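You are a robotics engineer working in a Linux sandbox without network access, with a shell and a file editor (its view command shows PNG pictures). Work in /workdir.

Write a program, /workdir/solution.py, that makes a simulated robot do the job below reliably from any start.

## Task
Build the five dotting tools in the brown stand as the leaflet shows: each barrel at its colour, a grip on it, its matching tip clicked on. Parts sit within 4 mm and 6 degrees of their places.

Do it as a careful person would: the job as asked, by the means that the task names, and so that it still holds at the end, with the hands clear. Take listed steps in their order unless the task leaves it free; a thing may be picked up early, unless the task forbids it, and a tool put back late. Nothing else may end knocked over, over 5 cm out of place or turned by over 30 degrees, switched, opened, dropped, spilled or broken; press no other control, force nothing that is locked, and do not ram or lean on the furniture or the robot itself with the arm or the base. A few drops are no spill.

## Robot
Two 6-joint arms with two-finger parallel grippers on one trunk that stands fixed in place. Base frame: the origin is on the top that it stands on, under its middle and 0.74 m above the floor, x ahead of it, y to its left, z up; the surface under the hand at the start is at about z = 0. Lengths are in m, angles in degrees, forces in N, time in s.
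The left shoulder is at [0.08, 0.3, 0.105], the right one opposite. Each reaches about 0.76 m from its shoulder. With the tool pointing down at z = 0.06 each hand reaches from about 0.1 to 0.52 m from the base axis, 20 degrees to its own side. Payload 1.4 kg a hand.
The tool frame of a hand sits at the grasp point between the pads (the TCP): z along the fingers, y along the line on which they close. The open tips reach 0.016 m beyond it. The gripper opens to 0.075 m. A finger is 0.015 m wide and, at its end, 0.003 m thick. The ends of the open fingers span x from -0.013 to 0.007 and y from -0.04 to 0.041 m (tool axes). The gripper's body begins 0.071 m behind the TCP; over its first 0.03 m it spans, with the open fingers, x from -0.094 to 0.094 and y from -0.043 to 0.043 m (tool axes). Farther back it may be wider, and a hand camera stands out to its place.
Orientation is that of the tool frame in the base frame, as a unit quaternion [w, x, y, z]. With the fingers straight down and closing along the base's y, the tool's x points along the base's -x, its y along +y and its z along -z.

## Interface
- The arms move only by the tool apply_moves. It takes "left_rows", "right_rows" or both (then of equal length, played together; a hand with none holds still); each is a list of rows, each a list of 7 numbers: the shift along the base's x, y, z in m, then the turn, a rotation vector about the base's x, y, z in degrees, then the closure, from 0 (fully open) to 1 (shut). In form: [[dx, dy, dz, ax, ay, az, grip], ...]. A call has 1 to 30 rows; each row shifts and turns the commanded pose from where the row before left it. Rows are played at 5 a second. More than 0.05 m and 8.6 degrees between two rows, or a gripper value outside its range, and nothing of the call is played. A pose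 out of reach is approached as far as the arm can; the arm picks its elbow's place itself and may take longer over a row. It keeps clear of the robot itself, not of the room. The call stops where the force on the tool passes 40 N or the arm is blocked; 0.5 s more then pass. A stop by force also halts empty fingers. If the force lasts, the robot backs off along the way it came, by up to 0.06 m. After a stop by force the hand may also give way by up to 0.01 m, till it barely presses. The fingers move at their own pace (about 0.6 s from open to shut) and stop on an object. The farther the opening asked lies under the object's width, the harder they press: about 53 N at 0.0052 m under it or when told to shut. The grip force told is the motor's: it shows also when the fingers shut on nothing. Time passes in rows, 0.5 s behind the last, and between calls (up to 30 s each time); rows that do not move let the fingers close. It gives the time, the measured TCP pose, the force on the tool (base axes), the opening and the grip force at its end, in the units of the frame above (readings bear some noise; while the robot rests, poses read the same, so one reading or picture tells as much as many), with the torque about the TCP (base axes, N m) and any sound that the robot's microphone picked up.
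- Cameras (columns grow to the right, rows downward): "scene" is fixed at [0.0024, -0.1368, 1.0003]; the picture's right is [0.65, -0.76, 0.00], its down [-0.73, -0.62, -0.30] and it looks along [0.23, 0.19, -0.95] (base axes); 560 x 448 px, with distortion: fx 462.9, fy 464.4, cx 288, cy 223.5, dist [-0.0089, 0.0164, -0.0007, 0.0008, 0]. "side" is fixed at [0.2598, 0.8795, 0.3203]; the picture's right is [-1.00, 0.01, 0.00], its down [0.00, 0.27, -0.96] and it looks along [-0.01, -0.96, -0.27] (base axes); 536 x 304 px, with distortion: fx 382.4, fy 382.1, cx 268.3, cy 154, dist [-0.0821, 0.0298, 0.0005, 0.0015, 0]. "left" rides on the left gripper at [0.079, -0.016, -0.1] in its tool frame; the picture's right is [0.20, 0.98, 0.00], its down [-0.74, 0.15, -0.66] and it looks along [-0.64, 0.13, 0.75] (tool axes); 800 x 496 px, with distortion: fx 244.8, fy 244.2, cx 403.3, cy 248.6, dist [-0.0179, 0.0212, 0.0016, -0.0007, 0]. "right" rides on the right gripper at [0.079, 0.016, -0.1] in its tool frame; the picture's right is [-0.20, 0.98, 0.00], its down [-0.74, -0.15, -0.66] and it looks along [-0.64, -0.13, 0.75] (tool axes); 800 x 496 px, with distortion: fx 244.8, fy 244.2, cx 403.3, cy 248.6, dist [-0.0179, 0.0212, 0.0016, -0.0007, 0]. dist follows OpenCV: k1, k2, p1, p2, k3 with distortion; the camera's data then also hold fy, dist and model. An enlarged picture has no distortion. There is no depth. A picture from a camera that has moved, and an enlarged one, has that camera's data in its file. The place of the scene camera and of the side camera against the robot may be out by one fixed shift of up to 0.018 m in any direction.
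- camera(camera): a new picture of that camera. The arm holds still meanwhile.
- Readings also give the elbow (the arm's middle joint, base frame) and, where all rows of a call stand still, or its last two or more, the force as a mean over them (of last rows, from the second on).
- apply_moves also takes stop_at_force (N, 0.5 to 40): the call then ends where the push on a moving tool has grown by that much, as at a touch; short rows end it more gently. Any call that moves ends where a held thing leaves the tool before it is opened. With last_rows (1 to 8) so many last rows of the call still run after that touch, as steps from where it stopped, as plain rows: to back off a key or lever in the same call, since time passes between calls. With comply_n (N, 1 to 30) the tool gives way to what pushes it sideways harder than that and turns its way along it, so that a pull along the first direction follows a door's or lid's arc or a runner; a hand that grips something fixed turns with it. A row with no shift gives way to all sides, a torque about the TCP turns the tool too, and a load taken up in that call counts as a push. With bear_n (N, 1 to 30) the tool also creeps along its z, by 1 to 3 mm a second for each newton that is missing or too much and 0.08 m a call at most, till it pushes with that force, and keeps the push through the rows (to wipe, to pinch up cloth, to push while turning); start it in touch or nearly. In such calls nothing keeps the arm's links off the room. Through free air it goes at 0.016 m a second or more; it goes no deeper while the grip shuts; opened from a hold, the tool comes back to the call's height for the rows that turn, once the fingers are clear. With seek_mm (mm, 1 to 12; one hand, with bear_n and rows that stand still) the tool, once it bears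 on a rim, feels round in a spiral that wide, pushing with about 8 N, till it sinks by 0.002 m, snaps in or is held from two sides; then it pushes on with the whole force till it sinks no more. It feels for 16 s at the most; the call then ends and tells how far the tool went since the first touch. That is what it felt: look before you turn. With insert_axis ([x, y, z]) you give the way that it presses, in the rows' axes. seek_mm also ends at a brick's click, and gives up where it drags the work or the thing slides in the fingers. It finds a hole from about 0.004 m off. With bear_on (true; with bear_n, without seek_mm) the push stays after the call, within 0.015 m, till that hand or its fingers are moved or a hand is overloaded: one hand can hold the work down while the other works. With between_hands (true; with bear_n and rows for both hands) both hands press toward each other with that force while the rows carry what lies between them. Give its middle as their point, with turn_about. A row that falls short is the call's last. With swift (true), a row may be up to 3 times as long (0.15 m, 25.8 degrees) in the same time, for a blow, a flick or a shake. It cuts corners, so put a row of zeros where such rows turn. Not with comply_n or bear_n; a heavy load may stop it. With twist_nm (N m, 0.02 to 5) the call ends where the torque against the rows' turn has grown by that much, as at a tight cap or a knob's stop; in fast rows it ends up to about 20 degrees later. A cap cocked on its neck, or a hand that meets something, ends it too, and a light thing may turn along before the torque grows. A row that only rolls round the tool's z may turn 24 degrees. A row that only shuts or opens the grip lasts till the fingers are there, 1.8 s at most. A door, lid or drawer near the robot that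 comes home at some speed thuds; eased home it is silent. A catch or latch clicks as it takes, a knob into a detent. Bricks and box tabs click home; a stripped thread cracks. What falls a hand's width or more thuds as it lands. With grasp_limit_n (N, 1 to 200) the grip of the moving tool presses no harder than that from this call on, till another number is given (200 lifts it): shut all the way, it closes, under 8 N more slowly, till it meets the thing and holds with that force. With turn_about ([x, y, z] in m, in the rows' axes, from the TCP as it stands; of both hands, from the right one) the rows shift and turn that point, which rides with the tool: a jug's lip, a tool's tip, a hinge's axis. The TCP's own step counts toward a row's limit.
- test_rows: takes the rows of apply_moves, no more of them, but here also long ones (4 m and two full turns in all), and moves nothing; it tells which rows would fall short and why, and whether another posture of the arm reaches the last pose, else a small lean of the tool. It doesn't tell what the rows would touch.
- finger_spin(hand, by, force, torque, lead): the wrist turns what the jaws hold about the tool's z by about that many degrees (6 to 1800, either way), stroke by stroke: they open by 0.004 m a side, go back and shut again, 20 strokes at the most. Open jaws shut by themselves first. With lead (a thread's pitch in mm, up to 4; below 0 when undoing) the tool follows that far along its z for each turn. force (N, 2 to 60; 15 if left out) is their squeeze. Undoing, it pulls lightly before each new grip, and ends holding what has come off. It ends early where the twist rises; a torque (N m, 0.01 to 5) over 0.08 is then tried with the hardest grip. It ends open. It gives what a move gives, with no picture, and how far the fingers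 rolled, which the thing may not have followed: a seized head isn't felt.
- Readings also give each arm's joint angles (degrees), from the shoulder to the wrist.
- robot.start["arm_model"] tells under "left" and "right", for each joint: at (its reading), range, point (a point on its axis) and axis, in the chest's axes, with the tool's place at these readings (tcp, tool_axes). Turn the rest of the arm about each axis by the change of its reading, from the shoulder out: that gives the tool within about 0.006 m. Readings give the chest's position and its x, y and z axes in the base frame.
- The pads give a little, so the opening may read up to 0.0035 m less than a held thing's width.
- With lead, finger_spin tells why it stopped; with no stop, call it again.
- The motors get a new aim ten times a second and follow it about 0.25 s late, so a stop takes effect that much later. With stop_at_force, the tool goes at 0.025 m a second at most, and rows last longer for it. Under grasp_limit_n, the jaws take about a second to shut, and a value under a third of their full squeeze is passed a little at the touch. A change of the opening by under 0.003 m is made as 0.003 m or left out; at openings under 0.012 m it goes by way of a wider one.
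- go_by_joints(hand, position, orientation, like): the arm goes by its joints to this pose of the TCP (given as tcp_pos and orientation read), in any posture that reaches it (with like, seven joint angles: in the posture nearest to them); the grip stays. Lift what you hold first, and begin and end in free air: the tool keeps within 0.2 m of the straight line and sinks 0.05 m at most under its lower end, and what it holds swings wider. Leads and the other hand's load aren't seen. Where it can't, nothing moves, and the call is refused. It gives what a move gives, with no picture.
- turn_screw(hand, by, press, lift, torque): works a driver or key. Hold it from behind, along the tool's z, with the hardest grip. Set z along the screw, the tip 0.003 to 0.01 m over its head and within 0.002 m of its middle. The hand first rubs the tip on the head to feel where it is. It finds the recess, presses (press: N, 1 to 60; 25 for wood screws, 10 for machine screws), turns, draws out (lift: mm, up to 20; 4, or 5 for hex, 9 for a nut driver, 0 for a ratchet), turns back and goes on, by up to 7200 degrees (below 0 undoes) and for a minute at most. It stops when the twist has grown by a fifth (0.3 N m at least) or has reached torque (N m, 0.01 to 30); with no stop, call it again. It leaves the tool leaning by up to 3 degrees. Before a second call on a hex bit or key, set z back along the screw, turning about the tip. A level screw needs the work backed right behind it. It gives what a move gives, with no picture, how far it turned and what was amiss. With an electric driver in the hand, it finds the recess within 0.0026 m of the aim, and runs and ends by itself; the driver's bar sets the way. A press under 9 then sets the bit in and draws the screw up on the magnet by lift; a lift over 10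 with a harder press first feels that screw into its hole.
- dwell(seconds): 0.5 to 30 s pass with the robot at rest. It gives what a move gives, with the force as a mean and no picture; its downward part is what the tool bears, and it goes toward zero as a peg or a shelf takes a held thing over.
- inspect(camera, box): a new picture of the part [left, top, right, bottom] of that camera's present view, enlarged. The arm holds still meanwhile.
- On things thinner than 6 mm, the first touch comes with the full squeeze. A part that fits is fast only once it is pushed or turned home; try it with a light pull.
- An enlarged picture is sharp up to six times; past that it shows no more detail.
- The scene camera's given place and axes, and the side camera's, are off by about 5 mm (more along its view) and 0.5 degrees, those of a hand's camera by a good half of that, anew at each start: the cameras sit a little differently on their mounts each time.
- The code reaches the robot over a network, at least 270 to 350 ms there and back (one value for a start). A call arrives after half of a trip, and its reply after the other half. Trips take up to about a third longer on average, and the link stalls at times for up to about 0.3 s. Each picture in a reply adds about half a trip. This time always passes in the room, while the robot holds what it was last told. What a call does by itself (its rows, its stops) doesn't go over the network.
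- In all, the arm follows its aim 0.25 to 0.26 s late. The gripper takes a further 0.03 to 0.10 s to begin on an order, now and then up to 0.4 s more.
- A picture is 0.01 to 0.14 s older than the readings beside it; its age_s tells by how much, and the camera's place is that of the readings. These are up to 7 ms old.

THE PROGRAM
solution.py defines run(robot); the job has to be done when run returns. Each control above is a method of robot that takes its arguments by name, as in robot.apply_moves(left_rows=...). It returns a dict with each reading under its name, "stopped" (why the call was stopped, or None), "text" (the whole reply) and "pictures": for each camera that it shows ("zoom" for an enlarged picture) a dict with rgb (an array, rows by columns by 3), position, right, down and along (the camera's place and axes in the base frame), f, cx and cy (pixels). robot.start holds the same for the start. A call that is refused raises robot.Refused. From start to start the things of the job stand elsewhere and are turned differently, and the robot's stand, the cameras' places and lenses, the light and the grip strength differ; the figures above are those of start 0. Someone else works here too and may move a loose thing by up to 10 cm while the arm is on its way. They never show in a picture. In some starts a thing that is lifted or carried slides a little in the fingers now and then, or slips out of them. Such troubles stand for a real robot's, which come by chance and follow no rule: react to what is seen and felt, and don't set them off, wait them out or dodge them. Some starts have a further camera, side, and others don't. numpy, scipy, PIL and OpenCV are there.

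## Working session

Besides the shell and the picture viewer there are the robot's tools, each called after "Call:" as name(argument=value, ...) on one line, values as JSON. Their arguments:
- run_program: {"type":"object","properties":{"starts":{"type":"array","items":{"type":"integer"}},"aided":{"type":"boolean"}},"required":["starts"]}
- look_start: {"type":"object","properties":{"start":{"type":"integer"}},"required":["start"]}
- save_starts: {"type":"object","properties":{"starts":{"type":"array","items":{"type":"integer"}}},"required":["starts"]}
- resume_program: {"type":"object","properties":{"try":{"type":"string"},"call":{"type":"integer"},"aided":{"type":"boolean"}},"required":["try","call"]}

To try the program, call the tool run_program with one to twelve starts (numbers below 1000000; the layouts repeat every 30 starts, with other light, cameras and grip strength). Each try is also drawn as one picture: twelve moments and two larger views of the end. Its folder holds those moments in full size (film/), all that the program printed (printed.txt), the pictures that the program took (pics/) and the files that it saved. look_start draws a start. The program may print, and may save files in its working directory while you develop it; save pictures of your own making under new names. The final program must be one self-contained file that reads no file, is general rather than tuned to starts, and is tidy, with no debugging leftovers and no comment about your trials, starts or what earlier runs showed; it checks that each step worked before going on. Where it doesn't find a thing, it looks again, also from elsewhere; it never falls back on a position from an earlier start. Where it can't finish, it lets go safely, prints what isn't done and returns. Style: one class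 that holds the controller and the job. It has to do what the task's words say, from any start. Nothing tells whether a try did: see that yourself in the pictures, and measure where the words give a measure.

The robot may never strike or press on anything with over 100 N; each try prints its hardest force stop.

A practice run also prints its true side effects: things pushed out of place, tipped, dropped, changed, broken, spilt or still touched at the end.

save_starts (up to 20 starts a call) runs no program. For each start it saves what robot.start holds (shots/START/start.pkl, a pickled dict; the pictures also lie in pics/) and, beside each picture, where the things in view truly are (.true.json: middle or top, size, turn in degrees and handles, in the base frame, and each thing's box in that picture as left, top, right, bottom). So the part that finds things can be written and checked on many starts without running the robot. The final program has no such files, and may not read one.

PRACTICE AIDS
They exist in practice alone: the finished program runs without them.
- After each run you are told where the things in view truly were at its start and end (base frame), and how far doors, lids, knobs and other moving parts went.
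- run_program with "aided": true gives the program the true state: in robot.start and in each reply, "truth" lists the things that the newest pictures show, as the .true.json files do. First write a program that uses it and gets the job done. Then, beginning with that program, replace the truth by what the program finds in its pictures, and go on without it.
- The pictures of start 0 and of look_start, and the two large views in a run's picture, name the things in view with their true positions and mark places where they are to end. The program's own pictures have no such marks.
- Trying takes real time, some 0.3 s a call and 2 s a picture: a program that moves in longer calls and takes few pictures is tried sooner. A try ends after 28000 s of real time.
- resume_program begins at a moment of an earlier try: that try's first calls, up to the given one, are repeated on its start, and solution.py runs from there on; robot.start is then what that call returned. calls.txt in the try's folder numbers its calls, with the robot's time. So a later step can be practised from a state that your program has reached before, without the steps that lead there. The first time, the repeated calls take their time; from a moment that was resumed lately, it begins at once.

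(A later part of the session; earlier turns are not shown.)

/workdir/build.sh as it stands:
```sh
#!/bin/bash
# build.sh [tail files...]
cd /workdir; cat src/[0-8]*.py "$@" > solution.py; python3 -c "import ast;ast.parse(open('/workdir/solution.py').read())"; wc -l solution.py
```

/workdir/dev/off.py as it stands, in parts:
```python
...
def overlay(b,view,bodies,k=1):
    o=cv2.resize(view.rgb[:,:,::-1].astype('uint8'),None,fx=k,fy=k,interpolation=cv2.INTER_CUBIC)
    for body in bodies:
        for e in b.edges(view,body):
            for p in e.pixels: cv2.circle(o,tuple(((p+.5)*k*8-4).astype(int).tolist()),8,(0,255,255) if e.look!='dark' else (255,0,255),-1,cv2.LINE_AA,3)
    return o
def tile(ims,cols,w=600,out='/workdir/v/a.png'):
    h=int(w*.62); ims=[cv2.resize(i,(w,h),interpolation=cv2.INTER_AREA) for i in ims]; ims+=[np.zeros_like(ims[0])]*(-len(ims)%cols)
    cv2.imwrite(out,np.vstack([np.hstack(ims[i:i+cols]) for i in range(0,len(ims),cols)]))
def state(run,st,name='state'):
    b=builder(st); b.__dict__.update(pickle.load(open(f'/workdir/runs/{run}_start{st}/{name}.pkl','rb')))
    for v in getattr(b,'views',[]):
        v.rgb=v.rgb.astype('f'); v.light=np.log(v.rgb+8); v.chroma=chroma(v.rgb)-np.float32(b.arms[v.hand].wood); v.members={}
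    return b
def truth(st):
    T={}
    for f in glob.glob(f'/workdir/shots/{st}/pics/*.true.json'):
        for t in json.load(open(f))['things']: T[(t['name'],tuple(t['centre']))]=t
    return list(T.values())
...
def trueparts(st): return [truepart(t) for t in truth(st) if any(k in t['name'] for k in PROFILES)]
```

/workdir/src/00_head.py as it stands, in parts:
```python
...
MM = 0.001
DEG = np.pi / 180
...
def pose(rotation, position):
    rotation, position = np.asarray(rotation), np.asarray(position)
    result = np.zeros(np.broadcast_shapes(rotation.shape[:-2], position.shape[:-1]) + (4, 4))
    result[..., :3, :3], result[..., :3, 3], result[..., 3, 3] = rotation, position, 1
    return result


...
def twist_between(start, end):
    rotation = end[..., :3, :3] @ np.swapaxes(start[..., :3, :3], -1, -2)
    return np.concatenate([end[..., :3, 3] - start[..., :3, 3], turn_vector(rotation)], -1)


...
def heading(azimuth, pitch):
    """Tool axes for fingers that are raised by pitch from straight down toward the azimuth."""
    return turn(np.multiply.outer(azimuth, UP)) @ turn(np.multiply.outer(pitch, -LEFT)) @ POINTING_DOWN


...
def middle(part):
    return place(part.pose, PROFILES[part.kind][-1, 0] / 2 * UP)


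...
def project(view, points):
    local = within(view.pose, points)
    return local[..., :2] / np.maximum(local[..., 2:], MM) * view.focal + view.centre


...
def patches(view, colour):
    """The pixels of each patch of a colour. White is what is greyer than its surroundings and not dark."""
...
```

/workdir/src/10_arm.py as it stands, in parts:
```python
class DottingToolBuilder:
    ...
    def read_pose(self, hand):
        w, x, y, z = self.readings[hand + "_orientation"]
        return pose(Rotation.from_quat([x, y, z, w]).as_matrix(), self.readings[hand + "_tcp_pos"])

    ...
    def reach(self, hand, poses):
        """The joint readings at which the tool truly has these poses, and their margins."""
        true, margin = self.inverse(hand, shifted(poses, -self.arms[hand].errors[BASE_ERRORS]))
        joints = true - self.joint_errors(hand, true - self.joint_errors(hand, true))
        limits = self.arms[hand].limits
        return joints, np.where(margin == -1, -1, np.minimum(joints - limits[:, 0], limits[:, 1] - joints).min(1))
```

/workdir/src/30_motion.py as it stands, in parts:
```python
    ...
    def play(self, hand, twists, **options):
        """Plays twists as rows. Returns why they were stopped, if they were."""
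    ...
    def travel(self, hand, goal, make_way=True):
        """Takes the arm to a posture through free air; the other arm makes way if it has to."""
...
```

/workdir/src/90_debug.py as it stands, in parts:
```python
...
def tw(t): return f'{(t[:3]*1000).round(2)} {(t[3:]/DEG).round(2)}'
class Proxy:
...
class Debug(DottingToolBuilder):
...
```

```bash
cd /workdir && cat src/40_calibrate.py src/50_parts.py src/90_debug.py dev/r1.py dev/off.py dev/d2.py m.py
```

```text
    # ----- The stand and the calibration -----

    def look_down(self, hand, points, border, distances=(0.2, 0.26)):
        """A picture from above of the points and so much around them, if the arm can take one."""
        goal = self.viewpoint(hand, points, lambda tools, eyes: 4 * (1 - eyes[:, 2]), distances, skip=self.parts)
        if goal is None:
            return None
        self.travel(hand, goal)
        return self.photograph(hand, points, border)

    def find_stand(self):
        """Looks for five dots of the five colours in a row."""
        for x, y in ((0.26, 0.06), (0.26, 0.16), (0.26, -0.06), (0.36, 0.06), (0.2, 0)):
            for hand in self.arms:
                points = np.column_stack(grid([x - 0.04, x + 0.04], y + np.linspace(-0.2, 0.2, 5), [STAND_TOP]))
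                view = self.look_down(hand, points, 0.04, (0.22, 0.3))
                dots = []
                for colour in COLOURS if view else ():
                    for pixels in blobs(membership(view, colour) > 0.5, 25):
                        centre, radius = cv2.minEnclosingCircle(np.float32(on_level(view, pixels, STAND_TOP)[:, :2] / MM))
                        if abs(radius * MM - DOT_RADIUS) < 2.5 * MM:
                            dots.append((colour, np.array([*centre, 0]) * MM + STAND_TOP * UP))
                for (_, first), (_, last) in permutations(dots, 2):
                    along = unit(last - first)
                    row = [colour for spot in np.linspace(first, last, 5) for colour, dot in dots
                           if np.linalg.norm(dot - spot) < 5 * MM]
                    length = np.linalg.norm(last - first)
                    if along[1] > 0 and sorted(row) == sorted(COLOURS) and abs(length / HOLE_SPACING - 4) < 0.4:
                        axes = np.column_stack([np.cross(along, UP), along, UP])
                        holes = {colour: (k - 2) * HOLE_SPACING * LEFT for k, colour in enumerate(row)}
                        self.stand = Record(kind="stand", holes=holes,
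                                            pose=pose(axes, (first + last) / 2 - axes @ (DOT_OFFSET * AHEAD)))
                        return
        raise RuntimeError("the stand was not found")

    def calibrate_camera(self, hand):
        """Finds how the camera sits on the hand from its picture of the fingers."""
        arm = self.arms[hand]
        tips = np.array([(0, side * self.opening(hand) / 2, FINGER_END / 2) for side in (-1, 1)])
        view = self.photograph(hand, place(self.tool_pose(hand), tips), 14 * MM)
        arm.read_mount = np.linalg.inv(self.read_pose(hand)) @ view.read
        view.pose, view.spread = arm.read_mount, spread(ERROR_SIZES[-6], ERROR_SIZES[-1])
        fingers = Record(kind="fingers", pose=np.eye(4), opening=self.opening(hand))
        if self.fit([view], [fingers], [FIXED], 7 * MM).min() < 0.7:
            return False
        arm.mount = view.pose
        arm.errors[MOUNT_ERRORS] = twist_between(arm.read_mount, arm.mount)
        slots = arm.slots[MOUNT_ERRORS]
        self.covariance[np.ix_(slots, slots)] = view.doubt + spread(0.4 * MM, 0.1 * DEG)
        return True

    def sight_stand(self, hand, azimuth, pitch):
        """Moves the hand to about this heading and measures where its camera is against the stand."""
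        points = place(self.stand.pose, [hole + offset for hole in self.stand.holes.values()
                                         for offset in (DOT_OFFSET, 0)])

        def cost(tools, eyes):
            off = np.linalg.norm(turn_vector(tools[:, :3, :3] @ heading(azimuth, pitch).T), axis=1)
            return 6 * off + 20 * np.maximum(0.4 - eyes[:, 2], 0)

        goal = self.viewpoint(hand, points, cost, (0.15, 0.22))
        if goal is None:
            return None
        self.travel(hand, goal)
        camera, terms, _ = self.camera_model(hand, self.joints(hand))
        terms = carry(self.stand.pose[:3, 3] - camera[:3, 3])[:3] @ terms
        reach = np.clip(2.5 * np.sqrt(np.trace(terms @ self.covariance @ terms.T)), 8 * MM, 45 * MM)
        view = self.photograph(hand, points, 8 * MM + reach / 2)
        for search in (reach, 4 * MM):
            view.spread = spread(30 * MM, 10 * DEG) if search < reach else 4 * view.spread
            support = self.fit([view], [self.stand], [FIXED], search).min()
        view.on_stand = np.linalg.inv(self.stand.pose) @ view.pose
        return view if support > 0.75 else None

    def calibrate(self):
        """Learns the arms' errors, and the stand's place, from pictures of the stand from all sides."""
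        for hand in self.arms:
            for y in (0.4, 0.25, 0.5, 0.15):
                if self.calibrate_camera(hand):
                    break
                self.look_down(hand, np.array([0.25, y * SIDE[hand], 0]), 0)
            else:
                raise RuntimeError(f"the {hand} camera does not show its fingers")
        self.find_stand()
        stiffness, first_stand = np.linalg.inv(self.covariance), self.stand.pose
        expected, views = np.concatenate([arm.errors for arm in self.arms.values()]), []
        for hand in self.arms:
            for azimuth, pitch in CALIBRATION_HEADINGS:
                view = self.sight_stand(hand, -SIDE[hand] * azimuth * DEG, pitch * DEG)
                views += [view] if view else []
                for _ in range(3):
                    strayed = np.r_[np.concatenate([arm.errors for arm in self.arms.values()]) - expected,
                                    twist_between(first_stand, self.stand.pose)]
                    information, pull = stiffness.copy(), -stiffness @ strayed
                    for view in views:
                        camera, terms, noise = self.camera_model(view.hand, view.joints)
                        weighted = terms.T @ np.linalg.inv(noise + view.doubt)
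                        information += weighted @ terms
                        pull += weighted @ twist_between(camera, self.stand.pose @ view.on_stand)
                    self.covariance = np.linalg.inv(information)
                    change = self.covariance @ pull
                    self.stand.pose = twisted(self.stand.pose, change[-6:])
                    for arm in self.arms.values():
                        arm.errors += change[arm.slots]
                        arm.mount = twisted(arm.read_mount, arm.errors[MOUNT_ERRORS])
            if sum(view.hand == hand for view in views) < 3:
                raise RuntimeError(f"the {hand} arm could not be calibrated")
        self.board = self.stand.pose

    # ----- Finding the parts -----

    def level_at(self, point):
        """The height of what a loose part would rest on there."""
        for frame, box in ((self.stand.pose, STAND_BOX), (self.board, BOARD_BOXES[0])):
            local = within(frame, point)
            if (np.abs(local - box.mean(0)) < (box[1] - box[0]) / 2)[:2].all():
                return frame[2, 3] + box[1, 2]
        return self.board[2, 3] - STAND_TOP

    def guesses(self, view, kind, colour, pixels):
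        """The ways of resting that would best give a patch of the picture, best first."""
        patch = cv2.convexHull(np.float32(pixels))
        centre = (pixels.mean(0) + patch[:, 0].mean(0) + pixels.min(0) + pixels.max(0)) / 4
        spot = on_level(view, centre, self.stand.pose[2, 3])
        if self.level_at(spot) < self.stand.pose[2, 3] - 5 * MM:
            spot = on_level(view, centre, BOARD_TOP + 7 * MM)
        half = PROFILES[kind][-1, 0] / 2
        stances = [(UP, half)] + [(unit(flat - LYING_SLOPES[kind] * UP), height) for flat in circle(72 if kind == "barrel" else 24)
                                  for height in LYING_HEIGHTS[kind]]
        rated = []
        for axis, height in stances:
            position = on_level(view, centre, self.level_at(spot) + height) - half * axis
            part = Record(kind=kind, colour=colour, pose=pose_along(axis, position), mounted=False)
            shape = cv2.convexHull(np.float32(project(view, part_points(part))))
            shared = cv2.intersectConvexConvex(shape, patch)[0]
            rated.append((shared / (cv2.contourArea(shape) + cv2.contourArea(patch) - shared), part))
        chosen = []
        for overlap, part in sorted(rated, key=lambda pair: -pair[0]):
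            alike = [part.pose[:3, 2] @ other.pose[:3, 2] for other in chosen]
            if overlap > 0.45 and len(chosen) < 3 and all((abs(a) if kind == "grip" else a) < 0.8 for a in alike):
                chosen.append(part)
        return chosen

    @staticmethod
    def resting_spread(part):
        """How far a resting part may be from its guess; a standing one does not lean."""
        lean = 0.3 if abs(part.pose[2, 2]) > 0.95 else 2 if part.kind != "tip" else 6
        lever = carry(part.pose[:3, 3] - middle(part))
        return lever @ spread(MM * np.array([8, 8, 5]), DEG * np.array([lean, lean, 15])) @ lever.T

    def measure(self, part, views, reach):
        """Fits a resting part to pictures. Returns the share of its outline that the last one bears out."""
        views = [Record(**vars(view)) for view in views]
        support = self.fit(views, [part], [self.resting_spread(part)], reach)[-1, 0]
        shown = sum(len(edge.points) for edge in self.edges(views[-1], part))
        whole = sum(len(edge[0]) for edge in part_outline(part, views[-1].pose[:3, 3]))
        return support * min(1, shown / whole / 0.7)

    def detect(self, view):
        """Adds the loose parts that a picture shows to those that are known."""
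        dots = place(self.stand.pose, [hole + DOT_OFFSET for hole in self.stand.holes.values()])
        known, self.parts = self.parts, [part for part in self.parts if not self.is_loose(part)]
        found = []
        for colour in (*COLOURS, "white"):
            kinds = [kind for kind in PROFILES if (kind == "grip") == (colour == "white")
                     and (kind == "grip" or not any((p.kind, p.colour) == (kind, colour) for p in self.parts))]
            for pixels in patches(view, colour):
                spot = on_level(view, pixels.mean(0), dots[0, 2])
                if np.linalg.norm(dots - spot, axis=1).min() > 4 * MM and within(self.board, spot)[0] < 0.25:
                    for part in (guess for kind in kinds for guess in self.guesses(view, kind, colour, pixels)):
                        part.quality, part.sighting = self.measure(part, [view], 5 * MM), view
                        found += [part] if part.quality > 0.55 else []
        for part in sorted(found + [part for part in known if self.is_loose(part)], key=lambda part: -part.quality):
            if not any(np.linalg.norm(middle(part) - middle(other)) < 11 * MM
                       or part.kind != "grip" and (part.kind, part.colour) == (other.kind, other.colour)
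                       for other in self.parts):
                self.parts.append(part)

    def is_loose(self, part):
        return not part.mounted and not among(part, [arm.held for arm in self.arms.values()])

    def loose_parts(self, kind, colour):
        return [part for part in self.parts
                if self.is_loose(part) and part.kind == kind and part.colour in (colour, "white")]

    def forget(self, part):
        self.parts = [other for other in self.parts if other is not part]

    def scan(self, spot, radius=0.1):
        """Looks for parts around a spot with the nearer hand that is free."""
        points = spot * (1, 1, 0) + BOARD_TOP * UP + radius * circle(6)
        for hand in sorted(self.arms, key=lambda hand: -SIDE[hand] * (spot[1] - 0.02)):
            if not self.arms[hand].held:
                self.set_opening(hand, FULL_OPENING)
                view = self.look_down(hand, points, 25 * MM)
                if view:
                    return self.detect(view)

    def search(self, kind, colour, near):
        """The loose parts that can serve; if none is known, looks near a point and then everywhere."""
        spots = place(self.board, np.pad(SEARCH_SPOTS, ((0, 0), (0, 1))))
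        spots = [near, *sorted(spots, key=lambda spot: np.linalg.norm(spot - near))]
        for spot in spots:
            if self.loose_parts(kind, colour):
                break
            self.scan(spot + np.r_[self.random.uniform(-0.02, 0.02, 2), 0])
        return self.loose_parts(kind, colour)


import json, pickle, time, traceback
np.set_printoptions(precision=2, suppress=True, linewidth=200)
LOG = open('notes.txt', 'w', buffering=1)
def note(*a): print(*a, file=LOG)
def tw(t): return f'{(t[:3]*1000).round(2)} {(t[3:]/DEG).round(2)}'
class Proxy:
    def __init__(s, r): s.r = r; s.start = r.start; s.Refused = r.Refused; s.n = 0; s.truth = {}
    def __getattr__(s, name):
        def f(**k):
            r = getattr(s.r, name)(**k); s.n += 1
            if r.get('truth'): s.truth = r['truth']
            if name != 'inspect' and name != 'camera':
                h = 'left' if 'left_rows' in k else 'right'; rows = np.array(k.get(h + '_rows', [[0] * 7]))
                extra = {a: b for a, b in r.items() if a not in s.start and a not in ('stopped', 'text', 'pictures') and 'joints allow' not in a and b}
                note(f"  #{s.n} t={r.get('t')} {h[0]} n={len(rows)} d={(rows[:,:3].sum(0)*1000).round(1)} w={rows[:,3:6].sum(0).round(1)} g={rows[-1,6]:.2f}", {a: b for a, b in k.items() if 'rows' not in a} or '',
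                     'p', (np.array(r[h + '_tcp_pos']) * 1000).round(1), 'F', r[h + '_wrist_force'], 'o', r[h + '_opening'], r[h + '_grip_force'], r['stopped'] or '', extra or '')
            return r
        return f
class Debug(DottingToolBuilder):
    count = 0
    quiet = False
    def make_view(self, hand, picture):
        v = super().make_view(hand, picture); v.n = getattr(self.robot, 'n', 0); return v
    def fit(self, views, bodies, spreads, reach):
        before = [t.pose.copy() for t in [*views, *bodies]]; t0 = time.process_time()
        s = super().fit(views, bodies, spreads, reach)
        if self.quiet: return s
        self.count += 1
        note(f'    fit{self.count} pics', [v.n for v in views], [b.kind for b in bodies], 'support', s.round(2).tolist(), ' | '.join(tw(twist_between(a, t.pose)) for a, t, sp in zip(before, [*views, *bodies], [v.spread for v in views] + spreads) if sp.max() > 1e-11), f'{time.process_time()-t0:.1f}s')
        ims = []
        for v in views:
            o = np.ascontiguousarray(v.rgb[:, :, ::-1].astype('uint8'))
            for body in bodies:
                for e in self.edges(v, body):
                    for p in e.pixels: cv2.circle(o, tuple((p * 8).astype(int).tolist()), 8, (0, 255, 255) if e.look != 'dark' else (255, 0, 255), -1, cv2.LINE_AA, 3)
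            ims.append(cv2.resize(o, (800, 496)))
        cv2.imwrite(f'fit{self.count:03d}.jpg', np.hstack(ims[:3]), [cv2.IMWRITE_JPEG_QUALITY, 85])
        return s
    def dump(self, name):
        d = {k: v for k, v in self.__dict__.items() if k != 'robot'}
        d['readings'] = {k: v for k, v in self.readings.items() if k != 'pictures'}
        def plain(x):
            if isinstance(x, Record): return x
            return x
        pickle.dump(d, open(name + '.pkl', 'wb'))
def run(robot):
    b = Debug(Proxy(robot))
    try:
        cv=b.calibrate()
        note('stand', b.stand.pose[:3,3]*1000, turn_vector(b.stand.pose[:3,:3])/DEG, np.sqrt(np.diag(b.covariance))[-6:-3]*1000)
        for h in b.arms: note('errors',h,b.arms[h].errors[:6]/DEG, b.arms[h].errors[6:12]*100, b.arms[h].errors[12:18]/DEG, b.arms[h].errors[18:21]*1000, tw(b.arms[h].errors[21:]))
        for v in cv:
            note('resid',v.hand,tw(twist_between(b.camera_model(v.hand,v.joints)[0],b.stand.pose@v.on_stand)),tw(np.sqrt(np.diag(v.doubt)))); v.rgb=v.light=v.chroma=v.members=None
        b.cv=cv
        views=[]
        for h,x,y in (('right',-.1,-.1),('right',.07,-.19),('right',-.1,-.25),('right',.07,-.35),('right',-.1,-.4),('left',0,.265)):
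            v=b.look_down(h, place(b.stand.pose,[x,y,-.04]+0.1*circle(6)), 0.02)
            if v: v.rgb=v.rgb.astype('float16'); v.light=v.chroma=None; views.append(v)
        b.views=views; b.dump('state')
    except Exception: note(traceback.format_exc()); print(traceback.format_exc())
import glob,pickle,json,sys,time
exec(''.join(open(f).read() for f in sorted(glob.glob('/workdir/src/[0-8]*.py'))))
np.set_printoptions(precision=2,suppress=True,linewidth=200)
def loadpic(f):
    d=json.load(open(f[:-4]+'.json')); d['rgb']=cv2.imread(f)[:,:,::-1].copy(); return d
def builder(start):
    return DottingToolBuilder(Record(start=pickle.load(open(f'/workdir/shots/{start}/start.pkl','rb'))))
def zooms(d,b):
    log=[json.loads(l) for l in open(d+'/log.jsonl')]; zs=[l for l in log if l['call']=='inspect']
    for f,l in zip(sorted(glob.glob(d+'/pics/*_zoom.png')),zs):
        b.readings.update(l['r']); yield l['args']['camera'],loadpic(f)
def overlay(b,view,bodies,k=1):
    o=cv2.resize(view.rgb[:,:,::-1].astype('uint8'),None,fx=k,fy=k,interpolation=cv2.INTER_CUBIC)
    for body in bodies:
        for e in b.edges(view,body):
            for p in e.pixels: cv2.circle(o,tuple(((p+.5)*k*8-4).astype(int).tolist()),8,(0,255,255) if e.look!='dark' else (255,0,255),-1,cv2.LINE_AA,3)
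    return o
def tile(ims,cols,w=600,out='/workdir/v/a.png'):
    h=int(w*.62); ims=[cv2.resize(i,(w,h),interpolation=cv2.INTER_AREA) for i in ims]; ims+=[np.zeros_like(ims[0])]*(-len(ims)%cols)
    cv2.imwrite(out,np.vstack([np.hstack(ims[i:i+cols]) for i in range(0,len(ims),cols)]))
def state(run,st,name='state'):
    b=builder(st); b.__dict__.update(pickle.load(open(f'/workdir/runs/{run}_start{st}/{name}.pkl','rb')))
    for v in getattr(b,'views',[]):
        v.rgb=v.rgb.astype('f'); v.light=np.log(v.rgb+8); v.chroma=chroma(v.rgb)-np.float32(b.arms[v.hand].wood); v.members={}
    return b
def truth(st):
    T={}
    for f in glob.glob(f'/workdir/shots/{st}/pics/*.true.json'):
        for t in json.load(open(f))['things']: T[(t['name'],tuple(t['centre']))]=t
    return list(T.values())
def truepart(t):
    n=t['name']; kind=[k for k in PROFILES if k in n][0]; col=n.split()[0]
    ti=t['tilt']*DEG; y=(t['yaw']-(90 if kind=='barrel' else 0))*DEG
    ax=np.array([np.sin(ti)*np.cos(y),np.sin(ti)*np.sin(y),np.cos(ti)])
    return Record(kind=kind,colour=col,sightings=[],mounted=False,pose=pose_along(ax,t['centre']-ax*t['size'][2]/2))
def trueparts(st): return [truepart(t) for t in truth(st) if any(k in t['name'] for k in PROFILES)]
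from off import *
for st in (0,19,5,6,20):
    b=state('011',st); b.board=b.stand.pose; t=time.time()
    for v in b.views: b.detect(v)
    T=trueparts(st); print(st,len(b.parts),len(T),round(time.time()-t,1))
    for p in b.parts:
        q=min(T,key=lambda q:np.linalg.norm(middle(q)-middle(p)))
        d=(middle(p)-middle(q))*1000; an=np.degrees(np.arccos(np.clip(p.pose[:3,2]@q.pose[:3,2],-1,1)))
        if np.abs(d).max()>2.5 or an>4 or p.quality<.8 or (p.kind,p.colour)!=(q.kind,q.colour): print('  ',p.kind,p.colour,round(p.quality,2),middle(p)*1000,d,round(an,1),q.kind,q.colour)
#!/usr/bin/env python3
"""montage: m.py out cols height files..."""
import sys, cv2, numpy as np, os
out, cols, h = sys.argv[1], int(sys.argv[2]), int(sys.argv[3])
ims=[]
for f in sys.argv[4:]:
    im=cv2.imread(f); im=cv2.resize(im,(int(im.shape[1]*h/im.shape[0]),h),interpolation=cv2.INTER_AREA if h<im.shape[0] else cv2.INTER_CUBIC)
    cv2.putText(im,os.path.basename(f)[:-4],(4,16),0,0.5,(0,0,255),1)
    ims.append(im)
rows=[np.hstack(ims[i:i+cols]) for i in range(0,len(ims),cols)]
W=max(r.shape[1] for r in rows)
cv2.imwrite(out,np.vstack([np.pad(r,((0,0),(0,W-r.shape[1]),(0,0))) for r in rows]))
```

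View /workdir/start0/pics/000_scene.png

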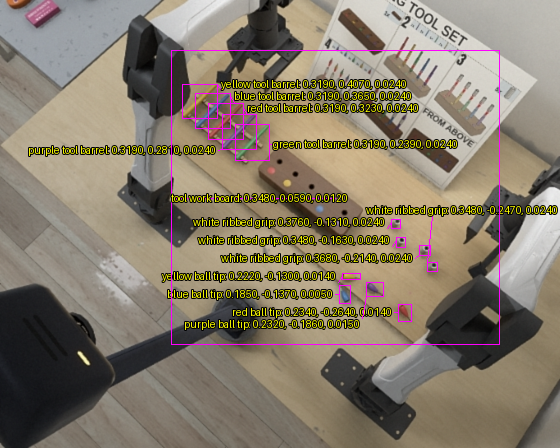

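```bash
cd /workdir/dev && python3 -c "
from off import *
for t in truth(0): print({k:v for k,v in t.items() if k not in('box',)})
"; tail -30 /workdir/runs/011_start0/printed.txt; ls /workdir/runs/011_start0 | head -30; nproc
```

```text
{'name': 'red tool barrel', 'centre': [0.319, 0.323, 0.024], 'size': [0.011, 0.011, 0.112], 'yaw': 90.0, 'tilt': 90, 'foot_top_z': [0.019, 0.03]}
{'name': 'white ribbed grip', 'centre': [0.376, -0.131, 0.024], 'size': [0.014, 0.014, 0.03], 'yaw': -54.0, 'tilt': 0, 'foot_top_z': [0.009, 0.039]}
{'name': 'yellow tool barrel', 'centre': [0.319, 0.407, 0.024], 'size': [0.011, 0.011, 0.112], 'yaw': 90.0, 'tilt': 90, 'foot_top_z': [0.019, 0.03]}
{'name': 'white ribbed grip', 'centre': [0.348, -0.163, 0.024], 'size': [0.014, 0.014, 0.03], 'yaw': -90.0, 'tilt': 0, 'foot_top_z': [0.009, 0.039]}
{'name': 'green tool barrel', 'centre': [0.319, 0.239, 0.024], 'size': [0.011, 0.011, 0.112], 'yaw': 90.0, 'tilt': 90, 'foot_top_z': [0.019, 0.03]}
{'name': 'white ribbed grip', 'centre': [0.368, -0.214, 0.024], 'size': [0.014, 0.014, 0.03], 'yaw': 72.0, 'tilt': 0, 'foot_top_z': [0.009, 0.039]}
{'name': 'blue tool barrel', 'centre': [0.319, 0.365, 0.024], 'size': [0.011, 0.011, 0.112], 'yaw': 90.0, 'tilt': 90, 'foot_top_z': [0.019, 0.03]}
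{'name': 'white ribbed grip', 'centre': [0.348, -0.247, 0.024], 'size': [0.014, 0.014, 0.03], 'yaw': -90.0, 'tilt': 0, 'foot_top_z': [0.009, 0.039]}
{'name': 'purple tool barrel', 'centre': [0.319, 0.281, 0.024], 'size': [0.011, 0.011, 0.112], 'yaw': 90.0, 'tilt': 90, 'foot_top_z': [0.019, 0.03]}
{'name': 'white ribbed grip', 'centre': [0.37, -0.358, 0.007], 'size': [0.014, 0.014, 0.03], 'yaw': 13.0, 'tilt': 90, 'foot_top_z': [-0.002, 0.015]}
{'name': 'red ball tip', 'centre': [0.234, -0.264, 0.014], 'size': [0.014, 0.014, 0.038], 'yaw': -106.0, 'tilt': 103, 'foot_top_z': [0.003, 0.025]}
{'name': 'yellow ball tip', 'centre': [0.222, -0.13, 0.014], 'size': [0.014, 0.014, 0.038], 'yaw': -55.0, 'tilt': 103, 'foot_top_z': [0.003, 0.025]}
{'name': 'green ball tip', 'centre': [0.235, -0.33, 0.014], 'size': [0.014, 0.014, 0.038], 'yaw': 75.0, 'tilt': 102, 'foot_top_z': [0.003, 0.025]}
{'name': 'blue ball tip', 'centre': [0.185, -0.137, 0.005], 'size': [0.014, 0.014, 0.039], 'yaw': 147.0, 'tilt': 101, 'foot_top_z': [-0.008, 0.019]}
{'name': 'purple ball tip', 'centre': [0.232, -0.186, 0.015], 'size': [0.014, 0.014, 0.04], 'yaw': -85.0, 'tilt': 100, 'foot_top_z': [0.004, 0.025]}
{'name': 'tool work board', 'centre': [0.348, 0.059, 0.012], 'size': [0.8, 0.3, 0.024], 'yaw': -90.0, 'tilt': 0, 'foot_top_z': [0.0, 0.024]}
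calls.txt
film
film.png
fit001.jpg
fit002.jpg
fit003.jpg
fit004.jpg
fit005.jpg
fit006.jpg
fit007.jpg
fit008.jpg
fit009.jpg
fit010.jpg
fit011.jpg
fit012.jpg
fit013.jpg
fit014.jpg
fit015.jpg
fit016.jpg
fit017.jpg
fit018.jpg
fit019.jpg
fit020.jpg
fit021.jpg
fit022.jpg
fit023.jpg
fit024.jpg
fit025.jpg
fit026.jpg
fit027.jpg
2
```

```bash
cd /workdir/dev && cat > d3.py <<'E'
from off import *
st=int(sys.argv[1])
b=state('011',st); b.board=b.stand.pose
T=trueparts(st)
for p in T:
    if p.kind=='grip': p.colour='white'
ims=[overlay(b,v,T) for v in b.views]
tile(ims,2,800)
E
python3 d3.py 0
```

```text
(no output)
```

View /workdir/v/a.png

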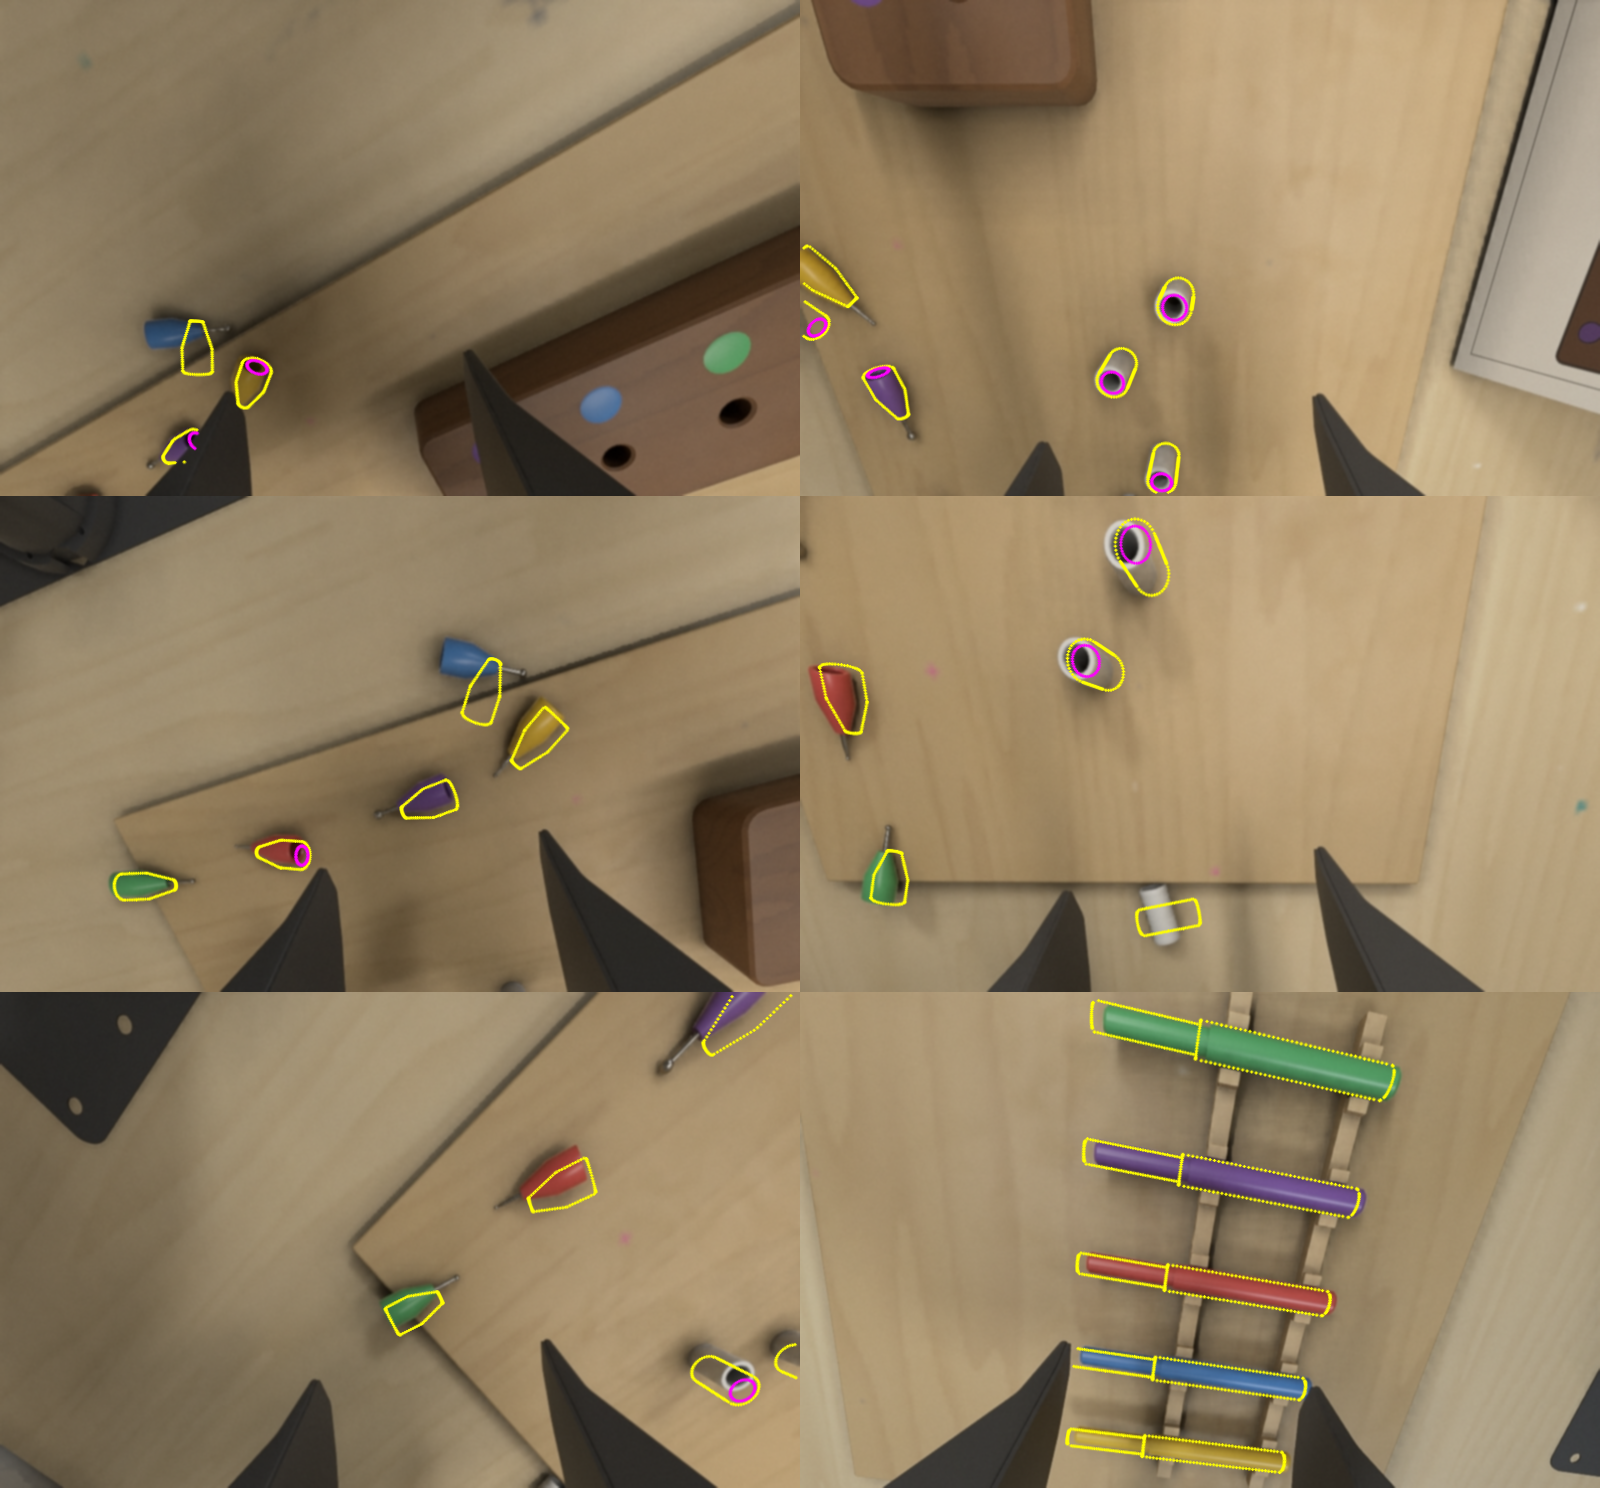

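```bash
cd /workdir/dev && cat > d4.py <<'E'
from off import *
ims=[]
for st in (0,19,5,6,20):
    b=state('011',st); b.board=b.stand.pose
    T=[p for p in trueparts(st) if p.kind=='grip']
    for v in b.views:
        ps=patches(v,'white'); m=np.zeros(v.rgb.shape[:2],'u1')
        for p in ps: m[p[:,1],p[:,0]]+=1
        for p in T:
            c=project(v,middle(p)); s=v.focal/np.linalg.norm(middle(p)-v.pose[:3,3])*0.024
            if (c>20).all() and (c<v.size-20).all():
                M=np.array([[s/50,0,c[0]-s],[0,s/50,c[1]-s]])
                o=cv2.warpAffine(v.rgb[:,:,::-1].astype('u1'),M,(100,100),flags=cv2.WARP_INVERSE_MAP|cv2.INTER_LINEAR)
                mm=cv2.warpAffine(m*120,M,(100,100),flags=cv2.WARP_INVERSE_MAP)
                ims.append(np.vstack([o,np.dstack([mm]*3)]))
print(len(ims)); ims+=[0*ims[0]]*(-len(ims)%14)
cv2.imwrite('/workdir/v/a.png',np.vstack([np.hstack(ims[i:i+14]) for i in range(0,len(ims),14)]))
E
python3 d4.py
```

```text
41
```

View /workdir/v/a.png

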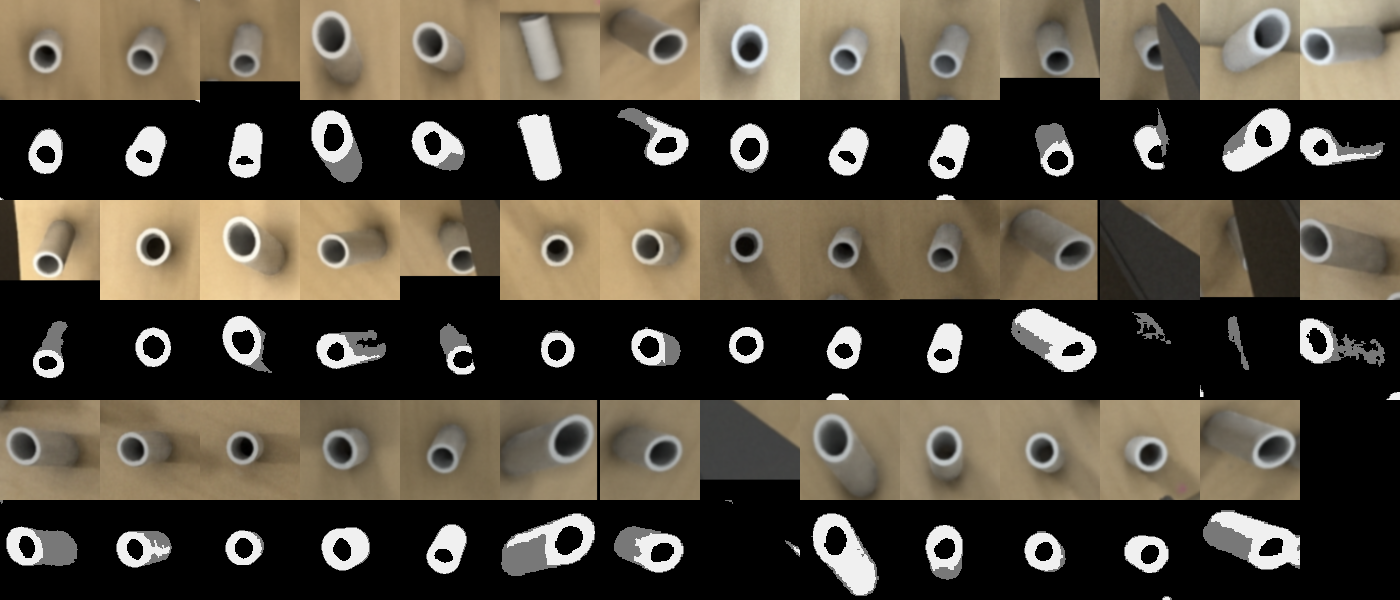

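```bash
cd /workdir && cat > dev/r2.py <<'E'
def run(robot):
    b = Debug(Proxy(robot))
    h='right'
    b.travel(h, b.reach(h, pose(heading(30*DEG,75*DEG),(0.33,-0.1,0.2)))[0][0])
    def mv(d,n=1,z=0,**o):
        p=b.read_pose(h); rows=np.vstack([np.tile(np.r_[np.array(d)*MM,0,0,0]/n,(n,1)),np.zeros((z,6))])
        b.play(h,rows,**o); print(d,n,z,o or '',tw(twist_between(p,b.read_pose(h))),b.readings[h+'_wrist_force'])
    mv((0,0,0)); mv((0,0,0))
    for d in [(.5,0,0)]*3+[(-.5,0,0)]*3+[(0,.5,0)]*3+[(0,-.5,0)]*3+[(0,0,-.5)]*2+[(0,0,.5)]*2+[(1,0,0),(-1,0,0),(0,1,0),(0,-1,0),(2,0,0),(-2,0,0),(0,2,0),(0,-2,0),(0,0,-2),(0,0,-2),(0,0,-4),(0,0,4)]: mv(d)
    mv((0,0,-10),5); mv((0,0,10),5); mv((0,0,-10),5,2); mv((0,0,10),5,2); mv((0,0,-10),5,stop_at_force=8);mv((0,0,-20),5,stop_at_force=8)
    print(b.readings['text'])
E
./build.sh src/90_debug.py dev/r2.py
```

```text
1115 solution.py
```

Call:
run_program(starts=[0])

```text
start 0: the program ran to its end; ended at 48 s after 37 calls; force stops 0; side effects: none; picture: runs/012_start0/film.png
truly, at the start (base frame, m): red tool barrel middle [0.319, 0.323, 0.024], turned 90.0 degrees; white ribbed grip middle [0.376, -0.131, 0.024], turned -54.0 degrees; yellow tool barrel middle [0.319, 0.407, 0.024], turned 90.0 degrees; white ribbed grip middle [0.348, -0.163, 0.024], turned -90.0 degrees; green tool barrel middle [0.319, 0.239, 0.024], turned 90.0 degrees; white ribbed grip middle [0.368, -0.214, 0.024], turned 72.0 degrees; blue tool barrel middle [0.319, 0.365, 0.024], turned 90.0 degrees; white ribbed grip middle [0.348, -0.247, 0.024], turned -90.0 degrees; purple tool barrel middle [0.319, 0.281, 0.024], turned 90.0 degrees; white ribbed grip middle [0.37, -0.358, 0.007], turned 13.0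 degrees; red ball tip middle [0.234, -0.264, 0.014], turned -106.0 degrees; yellow ball tip middle [0.222, -0.13, 0.014], turned -55.0 degrees; green ball tip middle [0.235, -0.33, 0.014], turned 75.0 degrees; blue ball tip middle [0.185, -0.137, 0.005], turned 147.0 degrees; purple ball tip middle [0.232, -0.186, 0.015], turned -85.0 degrees; tool work board middle [0.348, 0.059, 0.012], turned -90.0 degrees
truly, at the end (base frame, m): red tool barrel middle [0.319, 0.323, 0.024], turned 90.0 degrees; white ribbed grip middle [0.376, -0.131, 0.024], turned -54.0 degrees; yellow tool barrel middle [0.319, 0.407, 0.024], turned 90.0 degrees; white ribbed grip middle [0.348, -0.163, 0.024], turned -90.0 degrees; green tool barrel middle [0.319, 0.239, 0.024], turned 90.0 degrees; white ribbed grip middle [0.368, -0.214, 0.024], turned 72.0 degrees; blue tool barrel middle [0.319, 0.365, 0.024], turned 90.0 degrees; white ribbed grip middle [0.348, -0.247, 0.024], turned -90.0 degrees; purple tool barrel middle [0.319, 0.281, 0.024], turned 90.0 degrees; white ribbed grip middle [0.37, -0.358, 0.007], turned 13.0 degrees; yellow ball tip middle [0.222, -0.13, 0.014], turned -55.0 degrees; green ball tip middle [0.235, -0.33, 0.014], turned 75.0 degrees; blue ball tip middle [0.185, -0.137, 0.005], turned 147.0 degrees; purple ball tip middle [0.232, -0.186, 0.015], turned -85.0 degrees; brown tool stand middle [0.308, 0.059, 0.029], turned -90.0 degrees; tool work board middle [0.348, 0.059, 0.012], turned -90.0 degrees
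.2, 1.0]
(0, -0.5, 0) 1 0  [0. 0. 0.] [0. 0. 0.] [1.0, -0.6, 0.9]
(0, -0.5, 0) 1 0  [-0.1  0.1  0.1] [0. 0. 0.] [-0.5, 0.5, -0.9]
(0, -0.5, 0) 1 0  [ 0.6 -0.7  0.1] [ 0.02 -0.09 -0.02] [0.4, 0.5, -0.6]
(0, 0, -0.5) 1 0  [-0.2 -0.5  0.1] [ 0.02 -0.07  0.02] [1.1, 0.8, 0.7]
(0, 0, -0.5) 1 0  [-0.4 -0.3 -0.8] [-0.04  0.16 -0.  ] [0.4, 1.5, 0.9]
(0, 0, 0.5) 1 0  [ 0.   0.  -0.1] [0. 0. 0.] [-0.5, 0.7, 0.8]
(0, 0, 0.5) 1 0  [ 0.  -0.1  0.2] [0. 0. 0.] [0.5, 0.2, -0.3]
(1, 0, 0) 1 0  [ 1.1  0.6 -0.1] [-0.04  0.06 -0.18] [-1.0, 0.1, -0.4]
(-1, 0, 0) 1 0  [-0.9  0.4  0.2] [ 0.04 -0.06  0.18] [0.7, 0.6, 0.0]
(0, 1, 0) 1 0  [0. 0. 0.] [0. 0. 0.] [0.2, 0.4, -0.1]
(0, -1, 0) 1 0  [0. 0. 0.] [0. 0. 0.] [-0.2, -0.5, -0.1]
(2, 0, 0) 1 0  [ 1.8 -1.  -0.2] [-0.11  0.04 -0.09] [-1.6, -0.9, -1.1]
(-2, 0, 0) 1 0  [-1.8  0.8  1.2] [ 0.15 -0.2   0.1 ] [0.5, 0.9, 1.5]
(0, 2, 0) 1 0  [-0.3  1.3 -1.1] [-0.18  0.12  0.17] [-0.3, -0.6, 0.2]
(0, -2, 0) 1 0  [ 0.8 -1.4  0.3] [ 0.07 -0.07 -0.26] [0.6, 1.3, 0.6]
(0, 0, -2) 1 0  [-0.1  0.  -1.9] [-0.02  0.09  0.02] [-0.4, 1.6, 1.1]
(0, 0, -2) 1 0  [ 0.1 -0.7 -2.1] [-0.02  0.07 -0.02] [0.6, 0.7, 1.2]
(0, 0, -4) 1 0  [-0.2 -0.6 -3.8] [0. 0. 0.] [-0.2, 0.4, 1.5]
(0, 0, 4) 1 0  [0.1 0.5 4.3] [ 0.15 -0.29 -0.08] [0.1, 0.0, -1.1]
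(0, 0, -10) 5 0  [-0.6  0.8 -8.9] [-0.11  0.23  0.26] [-0.6, -0.2, 0.8]
(0, 0, 10) 5 0  [0.4 0.4 8.8] [ 0.2  -0.21 -0.19] [1.0, -0.3, -1.8]
(0, 0, -10) 5 2  [-0.4 -1.2 -9.9] [-0.2   0.11  0.01] [0.2, -0.5, 1.3]
(0, 0, 10) 5 2  [ 0.4  0.6 10.3] [ 0.22 -0.18  0.01] [-0.6, 0.2, -1.5]
(0, 0, -10) 5 0 {'stop_at_force': 8} [-0.6 -0.3 -9.9] [-0.15  0.2  -0.1 ] [-0.4, 0.6, 0.4]
(0, 0, -20) 5 0 {'stop_at_force': 8} [  0.    0.5 -20. ] [0. 0. 0.] [0.4, -1.0, 1.1]
t: 47.8
left_tcp_pos: [0.3982, 0.2974, 0.1321]
left_orientation: [0.001, -0.001, 1.0, -0.001]
left_wrist_force: [0.5, 0.0, 0.2]
left_ft_torque: [0.0, 0.0, -0.01]
left_opening: 0.075
left_grip_force: 0.1
left_joint angles: [0.3, 24.9, 0.0, 72.5, 82.5, 89.9, 0.4]
left_elbow: [0.1911, 0.2992, 0.344]
right_tcp_pos: [0.3306, -0.0988, 0.1714]
right_orientation: [0.594, -0.202, 0.762, 0.161]
right_wrist_force: [0.4, -1.0, 1.1]
right_ft_torque: [-0.03, 0.05, 0.03]
right_opening: 0.075
right_grip_force: 0.0
right_joint angles: [41.8, -34.9, 0.0, 149.8, -10.6, 101.3, 3.2]
right_elbow: [-0.0377, -0.387, 0.3219]
right joints allow a turn about the tool's z of: [110.0, -120.0]
chest position: [0.0001, -0.0001, 0.1051]
chest axes: [[1.0, 0.0, 0.0], [0.0, 1.0, 0.0], [0.0, 0.0, 1.0]]
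```

```bash
cd /workdir && head -12 runs/012_start0/printed.txt; grep -n "stand" runs/011_start*/printed.txt | head -3
```

```text
(0, 0, 0) 1 0  [ 0.1 -0.3  0. ] [0.09 0.02 0.07] [0.9, -0.7, 0.2]
(0, 0, 0) 1 0  [ 0.   0.  -0.1] [0. 0. 0.] [1.4, 0.2, -0.1]
(0.5, 0, 0) 1 0  [ 0.4  0.2 -0.2] [0. 0. 0.] [-1.1, -1.2, -1.2]
(0.5, 0, 0) 1 0  [ 0.   0.  -0.1] [-0.02 -0.   -0.16] [-0.6, -1.5, -1.5]
(0.5, 0, 0) 1 0  [ 1.3 -0.7  0.8] [ 0.02 -0.07  0.02] [-1.0, -0.1, -1.0]
(-0.5, 0, 0) 1 0  [-0.5  0.9  0.1] [0.02 0.   0.16] [1.3, 0.3, -0.8]
(-0.5, 0, 0) 1 0  [0.  0.1 0. ] [0. 0. 0.] [0.6, 0.6, 0.0]
(-0.5, 0, 0) 1 0  [-0.6 -0.4  1.3] [ 0.15 -0.22  0.05] [1.1, 1.0, 0.2]
(0, 0.5, 0) 1 0  [-0.3 -0.1 -0.8] [-0.02  0.09  0.02] [0.1, 0.1, 1.2]
(0, 0.5, 0) 1 0  [0.2 0.9 0. ] [-0.13  0.13 -0.07] [-0.2, -0.8, -1.0]
(0, 0.5, 0) 1 0  [-0.2  0.1 -0.4] [0. 0. 0.] [0.1, 0.2, 1.0]
(0, -0.5, 0) 1 0  [0. 0. 0.] [0. 0. 0.] [1.0, -0.6, 0.9]
```

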